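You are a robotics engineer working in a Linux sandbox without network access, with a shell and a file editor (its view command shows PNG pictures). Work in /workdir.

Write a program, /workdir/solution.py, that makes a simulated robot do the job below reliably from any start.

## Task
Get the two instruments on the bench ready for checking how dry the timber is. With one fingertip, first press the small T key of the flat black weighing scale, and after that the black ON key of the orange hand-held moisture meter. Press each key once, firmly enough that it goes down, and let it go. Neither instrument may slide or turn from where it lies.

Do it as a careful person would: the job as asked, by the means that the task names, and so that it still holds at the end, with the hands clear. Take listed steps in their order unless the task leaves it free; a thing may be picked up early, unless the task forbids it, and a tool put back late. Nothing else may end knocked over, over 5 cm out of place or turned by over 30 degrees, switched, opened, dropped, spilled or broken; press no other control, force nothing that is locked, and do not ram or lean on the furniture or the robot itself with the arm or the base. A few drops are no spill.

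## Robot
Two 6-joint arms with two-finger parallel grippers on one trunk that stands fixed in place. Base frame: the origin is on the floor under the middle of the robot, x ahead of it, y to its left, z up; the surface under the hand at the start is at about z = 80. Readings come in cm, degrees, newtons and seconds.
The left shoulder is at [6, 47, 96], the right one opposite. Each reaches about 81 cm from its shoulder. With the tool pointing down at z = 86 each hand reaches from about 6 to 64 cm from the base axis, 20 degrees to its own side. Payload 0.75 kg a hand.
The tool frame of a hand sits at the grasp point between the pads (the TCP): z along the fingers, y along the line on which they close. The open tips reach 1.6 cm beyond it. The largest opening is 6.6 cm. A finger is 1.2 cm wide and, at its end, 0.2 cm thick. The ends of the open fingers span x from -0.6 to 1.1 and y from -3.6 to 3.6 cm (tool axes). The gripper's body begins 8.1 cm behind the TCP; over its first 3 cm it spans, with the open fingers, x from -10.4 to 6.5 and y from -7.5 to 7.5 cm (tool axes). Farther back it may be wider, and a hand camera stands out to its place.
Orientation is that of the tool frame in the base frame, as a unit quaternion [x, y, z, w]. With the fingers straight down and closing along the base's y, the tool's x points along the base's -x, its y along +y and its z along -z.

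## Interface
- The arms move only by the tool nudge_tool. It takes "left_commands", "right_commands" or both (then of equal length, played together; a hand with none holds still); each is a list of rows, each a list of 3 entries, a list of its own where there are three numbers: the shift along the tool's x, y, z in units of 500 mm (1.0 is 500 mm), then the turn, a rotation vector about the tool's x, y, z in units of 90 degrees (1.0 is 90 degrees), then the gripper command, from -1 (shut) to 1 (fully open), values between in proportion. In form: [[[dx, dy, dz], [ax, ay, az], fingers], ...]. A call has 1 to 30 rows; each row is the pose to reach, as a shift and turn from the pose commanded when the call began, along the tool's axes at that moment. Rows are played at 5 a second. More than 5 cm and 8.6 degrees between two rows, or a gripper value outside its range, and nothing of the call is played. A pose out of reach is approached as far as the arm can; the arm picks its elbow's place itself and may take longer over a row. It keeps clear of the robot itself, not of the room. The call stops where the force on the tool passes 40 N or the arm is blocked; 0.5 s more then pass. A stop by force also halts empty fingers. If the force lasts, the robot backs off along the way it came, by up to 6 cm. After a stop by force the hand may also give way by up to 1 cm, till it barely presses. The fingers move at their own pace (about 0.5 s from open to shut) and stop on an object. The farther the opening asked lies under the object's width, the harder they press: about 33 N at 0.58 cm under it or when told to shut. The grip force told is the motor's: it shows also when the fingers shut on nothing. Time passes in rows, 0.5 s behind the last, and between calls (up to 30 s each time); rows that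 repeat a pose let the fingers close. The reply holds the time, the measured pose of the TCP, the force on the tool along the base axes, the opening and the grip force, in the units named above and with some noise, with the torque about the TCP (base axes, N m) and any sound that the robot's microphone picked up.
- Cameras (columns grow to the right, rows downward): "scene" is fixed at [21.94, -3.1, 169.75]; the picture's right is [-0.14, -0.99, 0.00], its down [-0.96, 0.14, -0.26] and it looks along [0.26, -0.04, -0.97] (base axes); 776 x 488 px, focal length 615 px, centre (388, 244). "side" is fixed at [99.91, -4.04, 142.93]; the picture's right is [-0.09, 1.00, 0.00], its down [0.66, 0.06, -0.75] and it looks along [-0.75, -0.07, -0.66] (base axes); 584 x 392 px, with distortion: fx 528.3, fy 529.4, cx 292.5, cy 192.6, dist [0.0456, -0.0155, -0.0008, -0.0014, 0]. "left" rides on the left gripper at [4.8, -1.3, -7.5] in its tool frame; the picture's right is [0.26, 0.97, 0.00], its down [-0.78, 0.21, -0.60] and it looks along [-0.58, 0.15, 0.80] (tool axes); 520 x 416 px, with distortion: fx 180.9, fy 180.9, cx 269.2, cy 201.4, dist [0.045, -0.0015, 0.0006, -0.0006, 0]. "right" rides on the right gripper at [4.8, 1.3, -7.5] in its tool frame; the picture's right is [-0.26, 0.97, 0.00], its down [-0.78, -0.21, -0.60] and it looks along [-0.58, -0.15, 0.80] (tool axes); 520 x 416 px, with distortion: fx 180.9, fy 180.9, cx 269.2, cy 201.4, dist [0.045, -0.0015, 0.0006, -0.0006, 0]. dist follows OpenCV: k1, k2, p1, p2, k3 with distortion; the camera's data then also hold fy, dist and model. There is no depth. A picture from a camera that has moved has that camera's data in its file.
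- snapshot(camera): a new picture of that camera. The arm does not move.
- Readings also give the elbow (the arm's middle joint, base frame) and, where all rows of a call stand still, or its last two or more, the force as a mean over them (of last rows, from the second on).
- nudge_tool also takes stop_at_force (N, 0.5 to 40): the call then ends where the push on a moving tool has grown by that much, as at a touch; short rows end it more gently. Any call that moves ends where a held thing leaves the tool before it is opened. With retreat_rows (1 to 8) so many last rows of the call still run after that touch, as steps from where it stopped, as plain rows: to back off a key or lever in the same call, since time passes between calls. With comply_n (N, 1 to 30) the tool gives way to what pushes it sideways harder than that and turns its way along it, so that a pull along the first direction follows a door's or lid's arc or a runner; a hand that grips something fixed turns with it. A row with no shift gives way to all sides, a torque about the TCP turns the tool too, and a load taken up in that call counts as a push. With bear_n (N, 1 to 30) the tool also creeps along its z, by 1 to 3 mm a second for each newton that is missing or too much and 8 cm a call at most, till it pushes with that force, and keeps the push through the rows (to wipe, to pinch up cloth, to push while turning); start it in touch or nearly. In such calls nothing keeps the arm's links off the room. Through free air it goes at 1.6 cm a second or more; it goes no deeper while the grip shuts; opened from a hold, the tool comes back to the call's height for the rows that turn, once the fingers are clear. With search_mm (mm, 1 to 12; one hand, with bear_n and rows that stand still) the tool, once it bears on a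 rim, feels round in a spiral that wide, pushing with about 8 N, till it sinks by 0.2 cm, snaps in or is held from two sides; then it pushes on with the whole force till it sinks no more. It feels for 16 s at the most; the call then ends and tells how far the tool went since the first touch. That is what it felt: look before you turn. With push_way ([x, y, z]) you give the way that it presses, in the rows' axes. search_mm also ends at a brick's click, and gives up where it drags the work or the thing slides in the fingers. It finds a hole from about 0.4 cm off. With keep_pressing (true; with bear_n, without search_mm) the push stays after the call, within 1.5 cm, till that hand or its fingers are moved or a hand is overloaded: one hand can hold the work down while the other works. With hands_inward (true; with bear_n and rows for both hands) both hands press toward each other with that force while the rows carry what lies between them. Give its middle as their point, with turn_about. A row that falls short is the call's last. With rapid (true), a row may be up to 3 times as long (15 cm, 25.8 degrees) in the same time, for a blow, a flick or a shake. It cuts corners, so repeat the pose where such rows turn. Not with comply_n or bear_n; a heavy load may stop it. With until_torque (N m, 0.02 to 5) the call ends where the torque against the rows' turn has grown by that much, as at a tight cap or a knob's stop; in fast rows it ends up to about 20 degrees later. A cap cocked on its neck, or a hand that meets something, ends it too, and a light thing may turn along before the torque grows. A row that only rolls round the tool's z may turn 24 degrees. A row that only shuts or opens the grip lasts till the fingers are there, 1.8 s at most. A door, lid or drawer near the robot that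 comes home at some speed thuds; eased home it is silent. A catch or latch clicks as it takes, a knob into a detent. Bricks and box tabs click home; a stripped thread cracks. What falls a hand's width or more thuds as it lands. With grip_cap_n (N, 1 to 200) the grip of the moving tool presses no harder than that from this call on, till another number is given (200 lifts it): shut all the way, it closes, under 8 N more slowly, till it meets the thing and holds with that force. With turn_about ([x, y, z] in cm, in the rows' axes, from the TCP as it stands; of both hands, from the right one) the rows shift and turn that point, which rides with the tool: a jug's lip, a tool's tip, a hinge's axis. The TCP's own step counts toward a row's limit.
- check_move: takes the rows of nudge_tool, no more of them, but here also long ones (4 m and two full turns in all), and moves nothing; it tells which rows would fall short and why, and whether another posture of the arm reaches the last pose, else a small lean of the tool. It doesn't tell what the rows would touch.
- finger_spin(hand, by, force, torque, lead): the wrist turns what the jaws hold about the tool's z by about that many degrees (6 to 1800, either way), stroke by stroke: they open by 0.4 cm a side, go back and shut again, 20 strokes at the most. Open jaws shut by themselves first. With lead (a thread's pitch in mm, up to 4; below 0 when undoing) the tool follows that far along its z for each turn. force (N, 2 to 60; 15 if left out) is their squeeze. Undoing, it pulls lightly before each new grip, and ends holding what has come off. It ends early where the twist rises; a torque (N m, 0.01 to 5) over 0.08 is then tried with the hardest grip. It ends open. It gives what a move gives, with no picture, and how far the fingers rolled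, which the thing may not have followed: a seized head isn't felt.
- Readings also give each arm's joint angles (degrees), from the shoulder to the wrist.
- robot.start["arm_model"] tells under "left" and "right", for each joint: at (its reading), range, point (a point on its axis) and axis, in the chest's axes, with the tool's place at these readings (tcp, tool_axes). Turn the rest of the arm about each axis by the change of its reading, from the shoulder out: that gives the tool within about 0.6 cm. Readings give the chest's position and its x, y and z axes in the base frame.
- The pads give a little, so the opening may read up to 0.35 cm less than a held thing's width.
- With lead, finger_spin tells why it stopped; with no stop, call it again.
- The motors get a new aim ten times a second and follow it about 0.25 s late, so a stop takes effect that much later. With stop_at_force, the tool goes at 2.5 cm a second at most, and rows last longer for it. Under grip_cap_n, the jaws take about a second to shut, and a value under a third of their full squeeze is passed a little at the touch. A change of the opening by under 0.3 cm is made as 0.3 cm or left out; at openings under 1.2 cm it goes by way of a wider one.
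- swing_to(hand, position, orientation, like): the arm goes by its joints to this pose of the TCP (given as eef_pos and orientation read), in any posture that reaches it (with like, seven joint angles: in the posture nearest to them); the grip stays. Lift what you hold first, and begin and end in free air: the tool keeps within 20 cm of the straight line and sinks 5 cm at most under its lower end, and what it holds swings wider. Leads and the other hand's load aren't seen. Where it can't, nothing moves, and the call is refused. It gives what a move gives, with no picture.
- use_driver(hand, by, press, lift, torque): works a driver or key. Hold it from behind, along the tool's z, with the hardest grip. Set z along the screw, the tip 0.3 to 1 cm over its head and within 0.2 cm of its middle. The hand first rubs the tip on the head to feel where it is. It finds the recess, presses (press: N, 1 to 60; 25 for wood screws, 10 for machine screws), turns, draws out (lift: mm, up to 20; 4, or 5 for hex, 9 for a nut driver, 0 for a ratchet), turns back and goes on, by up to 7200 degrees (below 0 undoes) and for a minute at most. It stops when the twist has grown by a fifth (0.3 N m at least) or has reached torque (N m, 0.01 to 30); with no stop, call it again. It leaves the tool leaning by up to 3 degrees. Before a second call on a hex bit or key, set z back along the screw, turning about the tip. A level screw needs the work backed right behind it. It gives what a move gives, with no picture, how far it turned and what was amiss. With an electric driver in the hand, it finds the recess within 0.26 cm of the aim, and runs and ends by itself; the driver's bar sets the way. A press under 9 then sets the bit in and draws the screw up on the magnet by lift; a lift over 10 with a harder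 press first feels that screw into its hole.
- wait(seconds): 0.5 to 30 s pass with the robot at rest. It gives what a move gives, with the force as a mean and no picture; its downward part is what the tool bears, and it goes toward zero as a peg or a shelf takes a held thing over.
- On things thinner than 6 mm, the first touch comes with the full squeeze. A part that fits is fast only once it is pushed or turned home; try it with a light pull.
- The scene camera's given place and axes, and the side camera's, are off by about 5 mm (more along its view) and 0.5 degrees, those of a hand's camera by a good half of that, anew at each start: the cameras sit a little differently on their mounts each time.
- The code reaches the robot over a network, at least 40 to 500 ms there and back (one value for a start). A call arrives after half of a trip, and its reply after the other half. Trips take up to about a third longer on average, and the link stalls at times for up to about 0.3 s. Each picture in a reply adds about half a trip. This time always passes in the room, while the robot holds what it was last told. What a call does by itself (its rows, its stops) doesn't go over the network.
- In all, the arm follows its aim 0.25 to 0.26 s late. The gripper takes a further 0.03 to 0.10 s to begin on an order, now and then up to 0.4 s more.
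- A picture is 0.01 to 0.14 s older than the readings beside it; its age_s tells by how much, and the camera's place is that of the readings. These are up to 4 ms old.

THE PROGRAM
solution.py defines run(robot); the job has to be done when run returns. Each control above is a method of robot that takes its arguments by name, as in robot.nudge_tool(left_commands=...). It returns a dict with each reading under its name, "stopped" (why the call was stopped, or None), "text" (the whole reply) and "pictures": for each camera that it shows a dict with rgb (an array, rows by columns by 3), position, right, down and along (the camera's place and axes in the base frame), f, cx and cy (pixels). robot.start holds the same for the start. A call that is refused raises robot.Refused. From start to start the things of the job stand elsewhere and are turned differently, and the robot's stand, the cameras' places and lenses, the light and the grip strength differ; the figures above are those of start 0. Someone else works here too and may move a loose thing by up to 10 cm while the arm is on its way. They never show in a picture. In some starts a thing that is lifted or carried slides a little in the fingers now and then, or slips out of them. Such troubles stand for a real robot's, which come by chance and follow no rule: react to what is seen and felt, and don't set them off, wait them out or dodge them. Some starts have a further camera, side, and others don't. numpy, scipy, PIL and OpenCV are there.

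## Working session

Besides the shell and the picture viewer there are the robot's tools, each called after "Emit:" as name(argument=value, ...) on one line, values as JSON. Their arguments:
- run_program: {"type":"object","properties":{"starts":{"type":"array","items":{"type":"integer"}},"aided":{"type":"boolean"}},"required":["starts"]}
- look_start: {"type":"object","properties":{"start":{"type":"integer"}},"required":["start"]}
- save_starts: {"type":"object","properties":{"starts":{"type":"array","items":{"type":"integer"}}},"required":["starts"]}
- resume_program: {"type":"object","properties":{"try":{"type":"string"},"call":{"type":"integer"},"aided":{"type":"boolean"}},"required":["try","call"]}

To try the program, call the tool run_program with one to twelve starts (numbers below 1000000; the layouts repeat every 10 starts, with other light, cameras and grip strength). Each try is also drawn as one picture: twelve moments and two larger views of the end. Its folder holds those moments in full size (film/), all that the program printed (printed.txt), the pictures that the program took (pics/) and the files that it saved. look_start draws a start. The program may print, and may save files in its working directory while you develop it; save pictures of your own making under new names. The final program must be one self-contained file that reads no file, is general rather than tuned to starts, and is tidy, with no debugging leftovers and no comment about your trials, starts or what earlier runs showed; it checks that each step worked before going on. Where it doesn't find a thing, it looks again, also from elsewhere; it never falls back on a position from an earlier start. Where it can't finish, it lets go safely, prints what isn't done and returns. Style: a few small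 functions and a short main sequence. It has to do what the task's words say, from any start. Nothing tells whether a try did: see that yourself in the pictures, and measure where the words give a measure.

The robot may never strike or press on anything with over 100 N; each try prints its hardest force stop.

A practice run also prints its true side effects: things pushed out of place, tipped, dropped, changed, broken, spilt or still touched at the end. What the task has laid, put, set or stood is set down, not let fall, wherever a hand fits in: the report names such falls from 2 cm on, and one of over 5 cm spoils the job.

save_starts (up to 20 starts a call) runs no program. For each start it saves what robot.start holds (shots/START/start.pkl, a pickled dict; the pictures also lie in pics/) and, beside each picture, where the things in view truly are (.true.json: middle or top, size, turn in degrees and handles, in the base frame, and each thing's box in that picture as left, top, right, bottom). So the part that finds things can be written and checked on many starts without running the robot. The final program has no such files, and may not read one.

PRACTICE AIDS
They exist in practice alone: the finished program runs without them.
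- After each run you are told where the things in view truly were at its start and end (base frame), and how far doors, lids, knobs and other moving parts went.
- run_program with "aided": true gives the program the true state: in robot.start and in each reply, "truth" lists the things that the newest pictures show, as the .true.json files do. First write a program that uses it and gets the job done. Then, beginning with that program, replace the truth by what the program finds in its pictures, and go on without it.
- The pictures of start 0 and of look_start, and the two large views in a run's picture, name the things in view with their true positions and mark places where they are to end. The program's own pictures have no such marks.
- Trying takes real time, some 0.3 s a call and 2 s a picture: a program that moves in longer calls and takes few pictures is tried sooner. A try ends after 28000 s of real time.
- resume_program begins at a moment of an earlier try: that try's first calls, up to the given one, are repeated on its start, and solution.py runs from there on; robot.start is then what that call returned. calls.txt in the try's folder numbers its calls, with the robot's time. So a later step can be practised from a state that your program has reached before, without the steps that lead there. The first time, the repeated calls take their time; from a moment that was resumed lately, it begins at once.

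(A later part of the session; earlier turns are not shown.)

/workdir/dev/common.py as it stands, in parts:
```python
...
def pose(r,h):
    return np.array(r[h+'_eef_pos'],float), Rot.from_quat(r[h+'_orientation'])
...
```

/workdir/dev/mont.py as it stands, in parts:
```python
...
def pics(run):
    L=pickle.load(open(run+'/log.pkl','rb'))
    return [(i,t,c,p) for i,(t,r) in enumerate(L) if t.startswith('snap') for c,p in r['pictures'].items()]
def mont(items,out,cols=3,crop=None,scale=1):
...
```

```bash
cd /workdir && cat dev/t3.py && cat dev/e4.py && cat dev/mont.py; ls dev/e*.py
```

```text
import sys,time; sys.path.insert(0,'dev')
import vision as V
from vision import *
from common import pose as rpose,SG,thing
import pickle
np.set_printoptions(precision=2,suppress=True,linewidth=170)
def toolcam(r,h,pic):
    p,R=rpose(r,h);R=R.inv();c=dict(pic);c['position']=R.apply(pic['position']-p)
    for k in('right','down','along'):c[k]=R.apply(pic[k])
    return c
def views(run):
    L=pickle.load(open(run+'/log.pkl','rb'))
    h=[t[5:] for t,r in L if t in('snap_left','snap_right')][0]
    tc=toolcam(L[0][1],h,L[0][1]['pictures'][h])
    tc['rgb']=np.max([r['pictures'][h]['rgb'] for t,r in L[:8] if h in r.get('pictures',{})],0)
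    off,q=calibrate(tc);tc['position']=tc['position']+off
    print(run,h,'calib',off,'%.2f'%q)
    A=np.array([tc[k] for k in('right','down','along')]);tipc=A@(np.array([.48,-SG[h]*3.42,1.6])-tc['position'])
    fingers=[[tuple(x[0] for x in in_picture(tc,part)) for part in f] for f in FINGERS]
    for i,(t,r) in enumerate(L):
        if t!='snap_'+h: last=r if h+'_eef_pos' in r else last;continue
        pic=dict(r['pictures'][h]);pic['tip']=pic['position']+tipc@np.array([pic[k] for k in('right','down','along')]);pic['fingers']=fingers
        K=[thing(L[2][1],n)['handles'][0] for n in('kitchen scale tare button','meter power button')]
        j=int(np.argmin([np.linalg.norm((pic['tip']-k)[:2]) for k in K]))
        yaw=thing(L[2][1],('kitchen scale','moisture meter')[j])['yaw']
        yield i,pic,(SCALE,METER)[j],np.array(K[j]),yaw,last,h
if __name__=='__main__':
  for run in sys.argv[1:]:
    prev=None
    for i,pic,T,key,yaw,last,h in views(run):
        if T is not prev:
            V.SCORES.clear();C=candidates(pic,T,key,8);guess=np.r_[C[0],0,0];sp=np.array([1,1,.7,.1,.06,.06]);print(np.array(V.SCORES[:3]));prev=T
        pose,q=fit_pose(pic,T,guess,sp);guess=pose;sp=np.array([.4,.4,.4,.04,.03,.03])
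        print('  ',i,T.name,'tip-key true',pic['tip']-key,'err',pose[:3]-key,'yaw %.1f'%((np.degrees(pose[3])-yaw+180)%360-180),'tilt',np.degrees(pose[4:]).round(1),' '.join('%d/%d'%v[:2] for v in q.values()))
def run(robot):
    out=open('steps.txt','w')
    r=rec('start',robot.start)
    r=park(robot,r)
    h='right';u=np.array([.55,.835,0]);u/=np.linalg.norm(u);Z=np.array([0,0,1.]);a=np.radians(42)
    z=u*np.sin(a)-Z*np.cos(a);y=(u*np.cos(a)+Z*np.sin(a));R=Rot.from_matrix(np.stack([np.cross(y,z),y,z],1))
    for dist in (53,55,57,58.5):
        w=SH[h]+dist*(u*np.cos(.2)+Z*np.sin(.2));line=[]
        def note():
            F=np.array(r[h+'_wrist_force']);line.append('%.0f%s'%(np.linalg.norm(F)*np.sign(F@u),'!'+r['stopped'] if r['stopped'] else ''))
        for pre in (-4,4):
            r=move(robot,r,h,w+20*z+pre*u*(pre<0)+(pre>0)*.8*u,R,1.0);note()
            r=move(robot,r,h,w+20*z,R,1.0);note()
            r=swing(robot,r,h,np.arange(1,13)*.3,'down');note()
            r=swing(robot,r,h,[-1,-2,-3,-4,-5,-6],'up');note()
            r=swing(robot,r,h,[2,4,6],'down');note()
            r=swing(robot,r,h,[-3,-6,-9],'up');note();line.append('|')
        print(dist,' '.join(line),file=out)
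    out.close()
import sys,pickle,numpy as np
from PIL import Image, ImageDraw
def pics(run):
    L=pickle.load(open(run+'/log.pkl','rb'))
    return [(i,t,c,p) for i,(t,r) in enumerate(L) if t.startswith('snap') for c,p in r['pictures'].items()]
def mont(items,out,cols=3,crop=None,scale=1):
    ims=[]
    for lab,a in items:
        im=Image.fromarray(np.ascontiguousarray(a))
        if crop: im=im.crop(crop)
        if scale!=1: im=im.resize((int(im.width*scale),int(im.height*scale)),Image.BICUBIC)
        ImageDraw.Draw(im).text((3,3),str(lab),fill=(255,255,0)); ims.append(im)
    w=max(i.width for i in ims);h=max(i.height for i in ims)
    M=Image.new('RGB',(w*cols,h*((len(ims)+cols-1)//cols)))
    for k,im in enumerate(ims): M.paste(im,((k%cols)*w,(k//cols)*h))
    M.save(out)
dev/e1.py
dev/e2.py
dev/e3.py
dev/e4.py
```

View /workdir/start0/pics/000_scene.png

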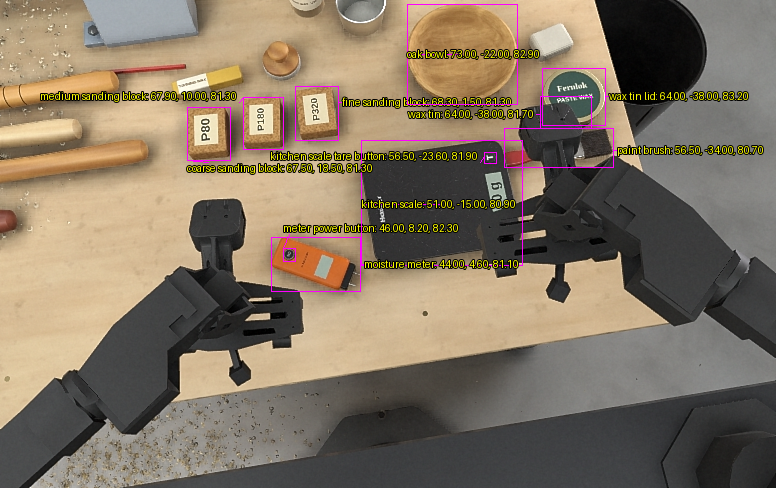

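```bash
cd /workdir && cat dev/e3.py; cat runs/005_start0/printed.txt | tail -40; ls runs/005_start0; python3 - <<'E'
import sys; sys.path.insert(0,'dev')
from mont import *
P=pics('runs/005_start0')
print([(i,t) for i,t,c,p in P])
H=[(i,p['rgb']) for i,t,c,p in P if c in('left','right')]
mont(H[:12],'m.png',4,scale=0.75)
E
```

```text
def run(robot):
    out=open('steps.txt','w')
    r=rec('start',robot.start)
    r=park(robot,r); s=snap(robot,'scene')
    N=('kitchen scale tare button','meter power button')
    K=[np.array(thing(s,n)['handles'][0]) for n in N]
    h=min(SH,key=lambda h:max(lean(h,k)[0] for k in K))
    for n,key in zip(N,K):
        deg,u,R=lean(h,key);print(h,n,key,deg,file=out)
        t=R.apply(tipoff(h));v=np.cross([0,0,1],u)
        def line(tag):
            p,Rm=pose(r,h);e=p+Rm.apply(tipoff(h))-key;F=np.array(r.get(h+'_mean force',r[h+'_wrist_force']));m=thing(r,n)
            print(' ',tag,'tip',np.round([e@u,e@v,e[2]],2),'F',np.round([F@u,F@v,F[2]],1),m and (m['now'],m['centre'][:2]),r['stopped'] or '',[r[h+'_joint angles'][i] for i in (1,3,5)],file=out)
            return F[2]
        for z,back in ((12,4),(7,1),(4,None),(3,None),(3,None)):
            k=(96-key[2])/np.hypot(*(key-SH[h])[:2])
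            r=move(robot,r,h,key+[0,0,z]+(-back if back else k*z*0.9)*u-t,R,1.0,'z%.1f'%z,hold=1); s=snap(robot,h)
            k2=thing(s,n)
            if k2: key=np.array(k2['handles'][0])
        line('standoff')
        r=swing(robot,r,h,[1,2,2,2],'near');F0=line('near');snap(robot,h)
        tot=0
        for i in range(14):
            r=swing(robot,r,h,[0.25]*3,'step');tot+=0.25
            F=line('step%d'%i)
            if F>F0+7: break
        snap(robot,h)
        for i in range(5):
            r=swing(robot,r,h,[-0.5,-1,-1,-1],'back');line('back%d'%i)
        r=swing(robot,r,h,[-1,-2,-3],'back');line('clear')
        r=move(robot,r,h,key+[0,0,12]-4*u-t,R,1.0,'up'); snap(robot,h)
    r=park(robot,r)
    snap(robot,'scene')
    dump();out.close()
calls.txt
film
film.png
log.pkl
pics
printed.txt
solution.py
steps.txt
[(2, 'snap_scene'), (4, 'snap_right'), (6, 'snap_right'), (8, 'snap_right'), (10, 'snap_right'), (12, 'snap_right'), (14, 'snap_right'), (25, 'snap_right'), (33, 'snap_right'), (35, 'snap_right'), (37, 'snap_right'), (39, 'snap_right'), (41, 'snap_right'), (43, 'snap_right'), (45, 'snap_right'), (60, 'snap_right'), (68, 'snap_right'), (70, 'snap_scene')]
```

View /workdir/m.png

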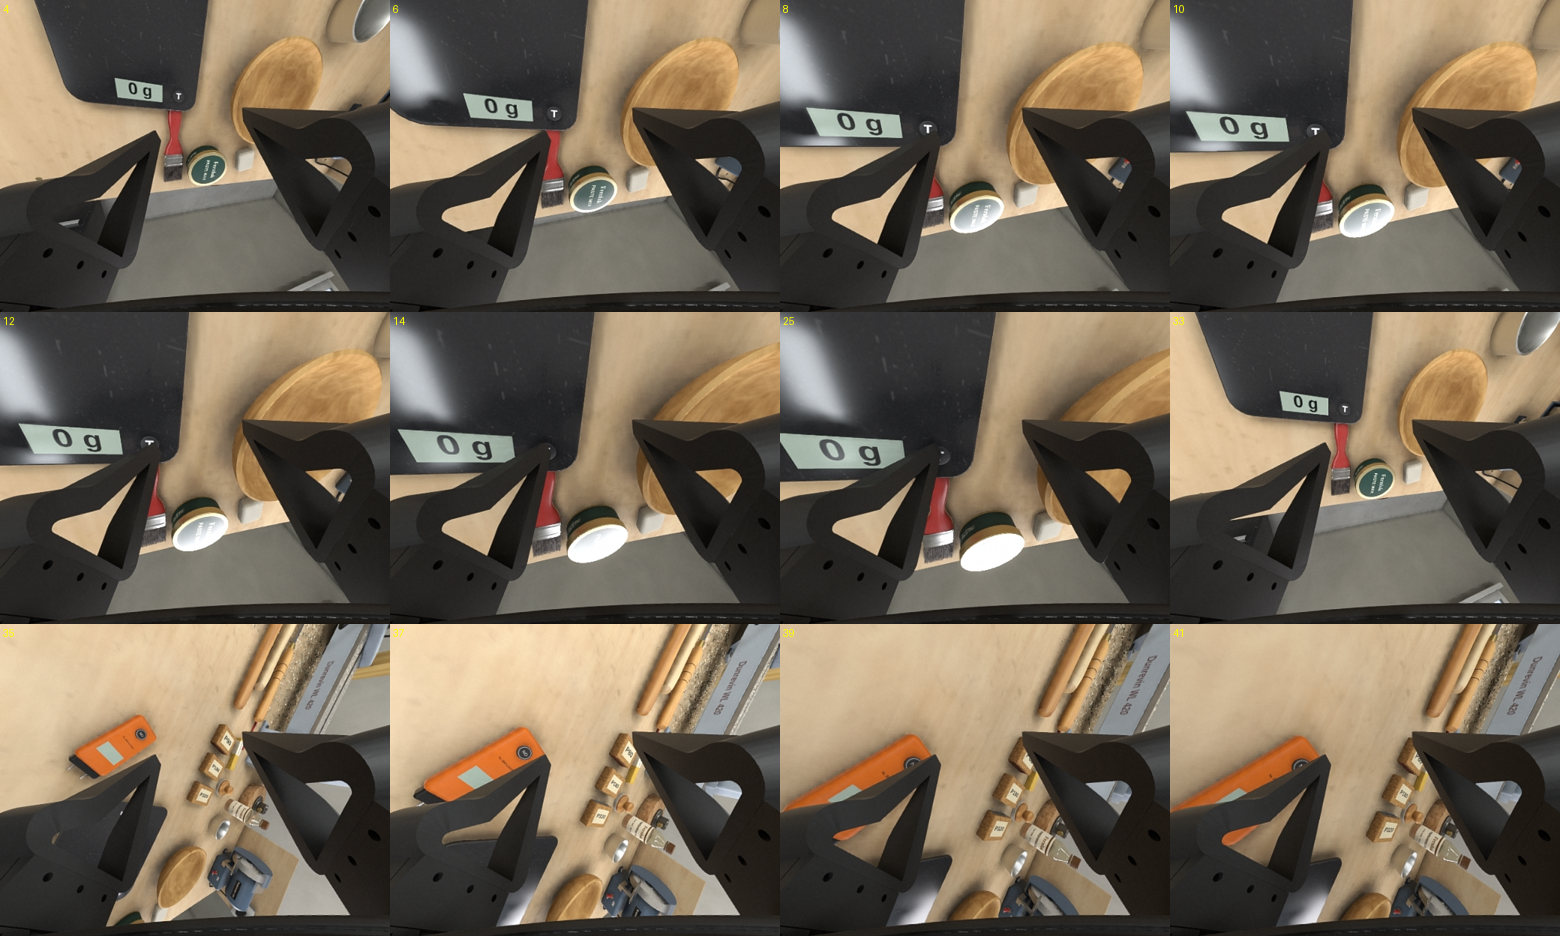

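```bash
cd /workdir && cat runs/005_start0/steps.txt runs/005_start14/steps.txt | cut -c1-170
```

```text
right kitchen scale tare button [ 56.5 -23.6  82.1] 15
  standoff tip [0.72 0.01 2.88] F [5.1 0.8 4.8] (-0.0, [56.5, -23.6])  [43.4, 60.1, 61.5]
  near tip [0.19 0.06 0.92] F [-6.6  0.5  2.7] (-0.0, [56.5, -23.6])  [45.3, 60.3, 61.5]
  step0 tip [0.16 0.   0.61] F [-5.3  0.1  3.3] (-0.0, [56.5, -23.6])  [45.6, 60.4, 61.4]
  step1 tip [0.15 0.02 0.43] F [-0.2 -0.2  4.6] (-0.0, [56.5, -23.6])  [45.7, 60.4, 61.3]
  step2 tip [-0.04 -0.01  0.05] F [-13.7   0.2   1.7] (-0.0, [56.5, -23.6])  [46.2, 60.3, 61.6]
  step3 tip [-0.02  0.01 -0.03] F [-0.4  0.1  4.6] (-0.0, [56.5, -23.6])  [46.2, 60.4, 61.5]
  step4 tip [-0.11 -0.02 -0.23] F [1.8 0.1 5.3] (0.07, [56.5, -23.6])  [46.3, 60.5, 61.4]
  step5 tip [-0.13 -0.02 -0.26] F [-6.8  0.2  5.7] (0.1, [56.5, -23.6])  [46.4, 60.4, 61.5]
  step6 tip [-0.13 -0.01 -0.32] F [-11.4   0.1   6.2] (0.2, [56.5, -23.6])  [46.5, 60.4, 61.4]
  step7 tip [-0.12 -0.02 -0.32] F [-8.5 -0.2  9.4] (0.2, [56.5, -23.6])  [46.5, 60.4, 61.4]
  step8 tip [-0.11 -0.02 -0.33] F [-18.4   0.1   9.2] (0.2, [56.5, -23.6])  [46.6, 60.4, 61.4]
  step9 tip [-0.12 -0.03 -0.33] F [-12.6   0.1  11.8] (0.2, [56.5, -23.6])  [46.5, 60.4, 61.4]
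  back0 tip [-0.12 -0.02 -0.33] F [ 0.1 -0.1  7.8] (0.2, [56.5, -23.6])  [46.6, 60.4, 61.4]
  back1 tip [-0.12 -0.01 -0.35] F [ 9.2 -0.3  3.1] (0.2, [56.5, -23.6])  [46.6, 60.4, 61.5]
  back2 tip [-0.13 -0.02 -0.29] F [24.5  0.1 -0.3] (0.1, [56.5, -23.6])  [46.3, 60.8, 61.1]
  back3 tip [-0.07  0.01  0.06] F [14.5 -0.5 -5. ] (-0.0, [56.5, -23.6])  [45.9, 60.8, 61.1]
  back4 tip [ 0.03 -0.06  0.85] F [ 8.6 -0.2 -6.7] (-0.0, [56.5, -23.6])  [45.1, 60.8, 61.4]
  clear tip [ 0.73 -0.03  3.91] F [20.4 -0.1 -2.1] (-0.0, [56.5, -23.6])  [42.0, 60.8, 61.2]
right meter power button [46.   8.2 82.4] 41
  standoff tip [ 0.49 -0.19  2.96] F [ 5.9 -0.9  4.7] (-0.0, [46.0, 8.2])  [53.2, 46.8, 39.0]
  near tip [ 0.16 -0.28  1.08] F [ 4.3 -0.7  5.1] (-0.0, [46.0, 8.2])  [54.7, 47.2, 38.6]
  step0 tip [-0.02 -0.18  0.45] F [-11.4   0.    2.7] (-0.0, [46.0, 8.2])  [55.0, 47.5, 38.6]
  step1 tip [-0.08 -0.2   0.24] F [-14.   -0.4   2.8] (-0.0, [46.0, 8.2])  [55.2, 47.5, 38.6]
  step2 tip [-0.03 -0.24  0.2 ] F [-4.7 -0.6  3.9] (-0.0, [46.0, 8.2])  [55.2, 47.5, 38.4]
  step3 tip [-0.13 -0.25 -0.25] F [-19.5  -0.5   2.2] (-0.0, [46.0, 8.2])  [55.6, 47.5, 38.5]
  step4 tip [-0.06 -0.25 -0.28] F [-0.1 -0.8  4.2] (-0.0, [46.0, 8.2])  [55.7, 47.6, 38.2]
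  step5 tip [-0.19 -0.24 -0.54] F [-14.7  -0.    3.8] (0.0, [46.0, 8.2])  [55.9, 47.3, 38.6]
  step6 tip [-0.13 -0.23 -0.55] F [-3.9 -0.3  5.8] (0.02, [46.0, 8.2])  [56.0, 47.4, 38.4]
  step7 tip [-0.14 -0.22 -0.69] F [-22.1  -0.3   4. ] (0.14, [46.0, 8.2])  [56.4, 46.7, 39.0]
  step8 tip [-0.14 -0.22 -0.7 ] F [-19.3  -0.7   5.9] (0.15, [46.0, 8.2])  [56.4, 46.7, 39.0]
  step9 tip [-0.05 -0.22 -0.7 ] F [ 4.7 -0.6  8.7] (0.15, [46.1, 8.3])  [56.4, 46.8, 38.5]
  step10 tip [ 0.01 -0.22 -0.74] F [-16.9  -0.2   7.1] (0.15, [46.1, 8.3])  [56.4, 46.9, 38.3]
  step11 tip [ 0.02 -0.22 -0.73] F [ 3.8 -0.6 10.2] (0.15, [46.1, 8.3])  [56.4, 47.0, 38.2]
  step12 tip [ 0.01 -0.23 -0.73] F [-19.2   0.1   9.4] (0.15, [46.1, 8.3])  [56.6, 46.6, 38.6]
  step13 tip [ 0.04 -0.22 -0.72] F [-1.5 -0.  12.5] (0.15, [46.1, 8.4])  [56.6, 46.6, 38.5]
  back0 tip [ 0.05 -0.22 -0.71] F [-1.6  0.1  8.3] (0.15, [46.1, 8.4])  [56.7, 46.3, 38.9]
  back1 tip [ 0.05 -0.21 -0.72] F [15.3 -0.5  5.5] (0.15, [46.1, 8.4])  [56.7, 46.3, 38.8]
  back2 tip [ 0.04 -0.21 -0.73] F [11.3  0.2  1.9] (0.15, [46.1, 8.4])  [56.7, 46.2, 38.9]
  back3 tip [ 0.02 -0.2  -0.72] F [11.3  0.1 -3.6] (0.15, [46.1, 8.3])  [56.7, 46.2, 39.0]
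  back4 tip [ 0.02 -0.19 -0.53] F [29.4 -0.6 -3.8] (-0.0, [46.1, 8.3])  [56.5, 46.3, 39.0]
  clear tip [ 0.45 -0.16  2.13] F [22.3  0.2 -4.9] (-0.0, [46.1, 8.3])  [54.2, 46.2, 39.3]
left kitchen scale tare button [ 40.2 -10.8  82.1] 38
  standoff tip [0.48 0.07 2.56] F [-12.3  -0.9  -1.1] (-0.0, [40.2, -10.8])  [53.6, 46.2, 42.6]
  near tip [0.34 0.11 1.69] F [-3.6 -0.5  4. ] (-0.0, [40.2, -10.8])  [54.3, 46.2, 42.6]
  step0 tip [0.37 0.11 1.42] F [-0.4 -0.2  4.8] (-0.0, [40.2, -10.8])  [54.6, 46.2, 42.3]
  step1 tip [0.33 0.13 1.17] F [-1.6 -0.7  4.5] (-0.0, [40.2, -10.8])  [54.8, 46.3, 42.2]
  step2 tip [0.28 0.06 0.96] F [-8.8 -0.6  2.8] (-0.0, [40.2, -10.8])  [55.0, 46.3, 42.3]
  step3 tip [0.27 0.11 0.74] F [ 0.1 -0.3  5. ] (-0.0, [40.2, -10.8])  [55.2, 46.3, 42.2]
  step4 tip [0.2  0.1  0.54] F [ 4.6 -0.1  5.5] (-0.0, [40.2, -10.8])  [55.2, 46.6, 41.9]
  step5 tip [0.15 0.02 0.24] F [-4.1 -0.6  3.7] (-0.0, [40.2, -10.8])  [55.4, 46.6, 41.9]
  step6 tip [-0.01  0.1  -0.06] F [-20.2   0.    3.4] (0.01, [40.2, -10.8])  [55.7, 46.4, 42.5]
  step7 tip [ 0.03  0.1  -0.11] F [-7.9 -0.   6.1] (0.08, [40.2, -10.8])  [55.8, 46.4, 42.3]
  step8 tip [ 0.02  0.1  -0.26] F [-26.1   0.1   4.8] (0.2, [40.2, -10.8])  [56.1, 46.2, 42.4]
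  step9 tip [ 0.06  0.1  -0.27] F [-15.5   0.1   6.8] (0.2, [40.2, -10.8])  [56.2, 46.1, 42.4]
  step10 tip [ 0.06  0.1  -0.27] F [-21.8   0.2   7.9] (0.2, [40.2, -10.8])  [56.2, 46.1, 42.4]
  step11 tip [ 0.07  0.1  -0.27] F [-8.  -0.3 10.5] (0.2, [40.2, -10.8])  [56.2, 46.0, 42.4]
  step12 tip [ 0.13  0.11 -0.29] F [-14.8   0.2  11. ] (0.2, [40.2, -10.8])  [56.2, 46.0, 42.3]
  back0 tip [ 0.14  0.13 -0.27] F [-6.9 -0.2  6.2] (0.2, [40.2, -10.8])  [56.4, 45.5, 42.8]
  back1 tip [ 0.12  0.11 -0.24] F [ 2.2 -0.4  2.8] (0.17, [40.2, -10.8])  [56.4, 45.4, 42.9]
  back2 tip [ 0.15  0.12 -0.28] F [23.7  0.1  1.9] (0.2, [40.2, -10.8])  [56.4, 45.6, 42.7]
  back3 tip [ 0.15  0.12 -0.21] F [19.5  0.3 -3.1] (0.14, [40.2, -10.8])  [56.3, 45.6, 42.7]
  back4 tip [0.21 0.09 0.21] F [32.  -0.4 -4. ] (-0.0, [40.2, -10.8])  [55.9, 45.6, 42.7]
  clear tip [0.72 0.07 3.28] F [34.5 -0.3 -2.4] (-0.0, [40.2, -10.8])  [53.1, 46.1, 42.4]
left meter power button [42.  19.8 82.4] 15
  standoff tip [ 0.73 -0.    2.85] F [3.3 0.8 5. ] (-0.0, [42.0, 19.8])  [23.1, 95.3, 46.8]
  near tip [ 0.25 -0.    0.95] F [2.2 0.1 5.2] (-0.0, [42.0, 19.8])  [25.5, 95.3, 46.6]
  step0 tip [ 0.18 -0.    0.68] F [-2.3  0.4  3.7] (-0.0, [42.0, 19.8])  [25.8, 95.3, 46.6]
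  step1 tip [0.1  0.   0.38] F [-3.4  0.2  3.4] (-0.0, [42.0, 19.8])  [26.2, 95.3, 46.6]
  step2 tip [-0.02 -0.    0.09] F [-7.8 -0.   2.4] (-0.0, [42.0, 19.8])  [26.6, 95.3, 46.7]
  step3 tip [-0.1   0.01 -0.01] F [-6.   0.4  4.5] (-0.0, [42.0, 19.8])  [26.7, 95.4, 46.8]
  step4 tip [-0.09  0.01 -0.08] F [-3.8 -0.2  7.4] (0.08, [42.0, 19.8])  [26.8, 95.4, 46.7]
  step5 tip [-0.08  0.   -0.15] F [-0.6  0.2  8.6] (0.13, [42.0, 19.8])  [26.9, 95.4, 46.7]
  step6 tip [-0.08  0.02 -0.18] F [-9.1 -0.2 10.5] (0.15, [42.0, 19.8])  [26.9, 95.4, 46.6]
  step7 tip [-0.08  0.01 -0.2 ] F [-5.5 -0.1 14.3] (0.15, [42.0, 19.8])  [27.0, 95.2, 46.8]
  back0 tip [-0.09  0.01 -0.15] F [-7.9 -0.2  4.3] (0.13, [42.0, 19.8])  [27.0, 95.1, 47.0]
  back1 tip [-0.08  0.01 -0.18] F [12.4 -0.1  0.8] (0.15, [42.0, 19.8])  [26.9, 95.3, 46.7]
  back2 tip [-0.11 -0.    0.04] F [ 7.2 -0.1 -7.5] (-0.0, [42.0, 19.8])  [26.6, 95.3, 47.0]
  back3 tip [ 0.19 -0.04  1.09] F [ 7.3 -0.6 -7.9] (-0.0, [42.0, 19.8])  [25.3, 95.3, 47.0]
  back4 tip [0.38 0.01 2.05] F [ 4.8  0.3 -8.1] (-0.0, [42.0, 19.8])  [24.1, 95.3, 47.1]
  clear tip [1.1  0.04 5.15] F [ 8.2  1.1 -6.8] (-0.0, [42.0, 19.8])  [20.2, 95.3, 47.0]
```

```bash
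cd /workdir && python3 - <<'E'
import sys,pickle,numpy as np; sys.path.insert(0,'dev')
np.set_printoptions(precision=2,suppress=True,linewidth=170)
from common import *
s=pickle.load(open('shots/0/start.pkl','rb'))
m=s['arm_model']['left']
for k,v in m.items(): print(k,np.array(v).tolist())
for i in range(20):
    s=pickle.load(open(f'shots/{i}/start.pkl','rb'))
    print(i,s['left_grip_width'],s['right_grip_width'],list(s['pictures']),s['left_eef_pos'],s['right_eef_pos'],s['chest position'])
print({k:type(v).__name__ for k,v in s['pictures']['left'].items()})
for run in ('runs/005_start0','runs/005_start14','runs/005_start29'):
    L=pickle.load(open(run+'/log.pkl','rb'));D=[];W=[]
    h=[t[5:] for t,r in L if t in('snap_left','snap_right')][0]
    p,R=pose(L[0][1],h);mt=R.inv().apply(L[0][1]['pictures'][h]['position']-p)
    for t,r in L:
        if h+'_eef_pos' in r: last=r;W.append(r[h+'_grip_width'])
        elif t=='snap_'+h:
            p,R=pose(last,h);D.append(np.linalg.norm(p+R.apply(mt)-r['pictures'][h]['position']))
    print(np.array(D),min(W),max(W))
E
```

```text
at [51.95, 17.23, 0.0, 77.67, -0.03, 85.87, 51.83]
range [[-175.0, 175.0], [-104.0, 70.0], [0.0, 0.0], [2.0, 178.0], [-175.0, 175.0], [-105.0, 126.0], [-175.0, 175.0]]
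point [[6.0, 47.0, -4.81], [6.0, 47.0, 0.0], [6.0, 47.0, 0.0], [14.98, 35.52, 26.89], [27.26, 19.83, 25.18], [33.4, 11.98, 24.33], [33.32, 12.1, 13.85]]
axis [[0.0, 0.0, -1.0], [0.7875, 0.6163, 0.0], [0.0, 0.0, 0.0], [0.7875, 0.6163, 0.0], [-0.6141, 0.7846, 0.0854], [0.7875, 0.6163, 0.0005], [0.0079, -0.0109, 0.9999]]
slides [False, False, False, False, False, False, False]
tcp [33.25, 12.2, 4.35]
tool_axes [[-1.0, 0.0013, 0.0071], [0.0014, 0.9999, 0.0109], [-0.0071, 0.0109, -0.9999]]
0 6.6 6.6 ['scene', 'right', 'left', 'side'] [33.27, 12.21, 100.35] [35.88, -21.54, 105.51] [-0.0, -0.01, 96.02]
1 6.59 6.59 ['scene', 'right', 'left', 'side'] [28.45, 5.63, 104.43] [29.94, -18.93, 109.65] [0.01, -0.01, 96.0]
2 6.61 6.61 ['scene', 'right', 'left', 'side'] [28.02, 7.48, 105.56] [35.79, -21.69, 106.07] [0.01, -0.01, 96.01]
3 6.6 6.6 ['scene', 'right', 'left', 'side'] [34.93, 5.71, 97.91] [35.84, -29.54, 108.04] [-0.01, -0.01, 95.99]
4 6.59 6.59 ['scene', 'right', 'left', 'side'] [30.05, 18.81, 110.07] [27.16, -10.28, 106.16] [0.0, 0.01, 96.01]
5 6.6 6.6 ['scene', 'right', 'left', 'side'] [29.79, 19.19, 110.71] [33.78, -10.59, 101.19] [0.0, 0.01, 96.0]
6 6.61 6.61 ['scene', 'right', 'left', 'side'] [28.5, 5.63, 105.27] [44.3, -31.68, 101.64] [-0.0, 0.01, 95.99]
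7 6.6 6.6 ['scene', 'right', 'left', 'side'] [37.96, 17.49, 97.95] [32.06, -14.97, 103.93] [0.01, 0.0, 96.0]
8 6.6 6.6 ['scene', 'right', 'left', 'side'] [30.9, 17.38, 107.73] [33.6, -11.09, 104.36] [-0.0, 0.01, 96.0]
9 6.6 6.6 ['scene', 'right', 'left', 'side'] [34.26, 9.02, 104.44] [41.78, -30.56, 103.39] [0.01, -0.0, 96.0]
10 6.59 6.59 ['scene', 'right', 'left', 'side'] [28.45, 5.79, 106.26] [31.59, -16.07, 105.9] [-0.0, 0.0, 96.0]
11 6.6 6.6 ['scene', 'right', 'left', 'side'] [34.75, 6.75, 97.96] [35.29, -22.4, 107.29] [0.0, -0.0, 95.99]
12 6.6 6.6 ['scene', 'right', 'left', 'side'] [38.92, 15.2, 97.89] [26.5, -11.91, 107.2] [-0.02, -0.0, 95.99]
13 6.59 6.59 ['scene', 'right', 'left', 'side'] [34.61, 7.45, 97.98] [33.67, -24.85, 101.95] [-0.01, 0.0, 96.0]
14 6.61 6.61 ['scene', 'right', 'left', 'side'] [31.82, 15.54, 103.85] [28.26, -6.53, 105.76] [-0.0, -0.01, 96.01]
15 6.59 6.59 ['scene', 'right', 'left', 'side'] [36.51, 20.31, 100.22] [27.43, -9.56, 105.42] [-0.03, -0.0, 96.01]
16 6.61 6.61 ['scene', 'right', 'left', 'side'] [28.49, 5.53, 104.04] [37.65, -29.79, 106.5] [0.0, -0.0, 96.0]
17 6.6 6.6 ['scene', 'right', 'left', 'side'] [32.67, 13.7, 101.87] [31.57, -15.97, 109.05] [0.0, -0.0, 95.98]
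18 6.6 6.6 ['scene', 'right', 'left', 'side'] [30.84, 17.5, 109.96] [32.31, -14.46, 101.03] [-0.01, -0.0, 96.0]
19 6.6 6.6 ['scene', 'right', 'left', 'side'] [33.58, 11.31, 102.99] [35.09, -22.81, 104.55] [0.0, -0.01, 95.99]
{'position': 'ndarray', 'right': 'ndarray', 'down': 'ndarray', 'along': 'ndarray', 'f': 'float', 'cx': 'float', 'cy': 'float', 'fy': 'float', 'dist': 'ndarray', 'model': 'str', 'age_s': 'float', 'rgb': 'ndarray'}
[0.02 0.02 0.03 0.03 0.05 0.03 0.05 0.06 0.02 0.03 0.04 0.04 0.04 0.03 0.04 0.05] 6.53 6.6
[0.06 0.04 0.04 0.05 0.04 0.05 0.03 0.09 0.05 0.07 0.1  0.03 0.02 0.06 0.05 0.08] 6.58 6.61
[0.05 0.05 0.03 0.08 0.1  0.06 0.03 0.04 0.06 0.07 0.06 0.05 0.04 0.06 0.03 0.08] 6.54 6.6
```

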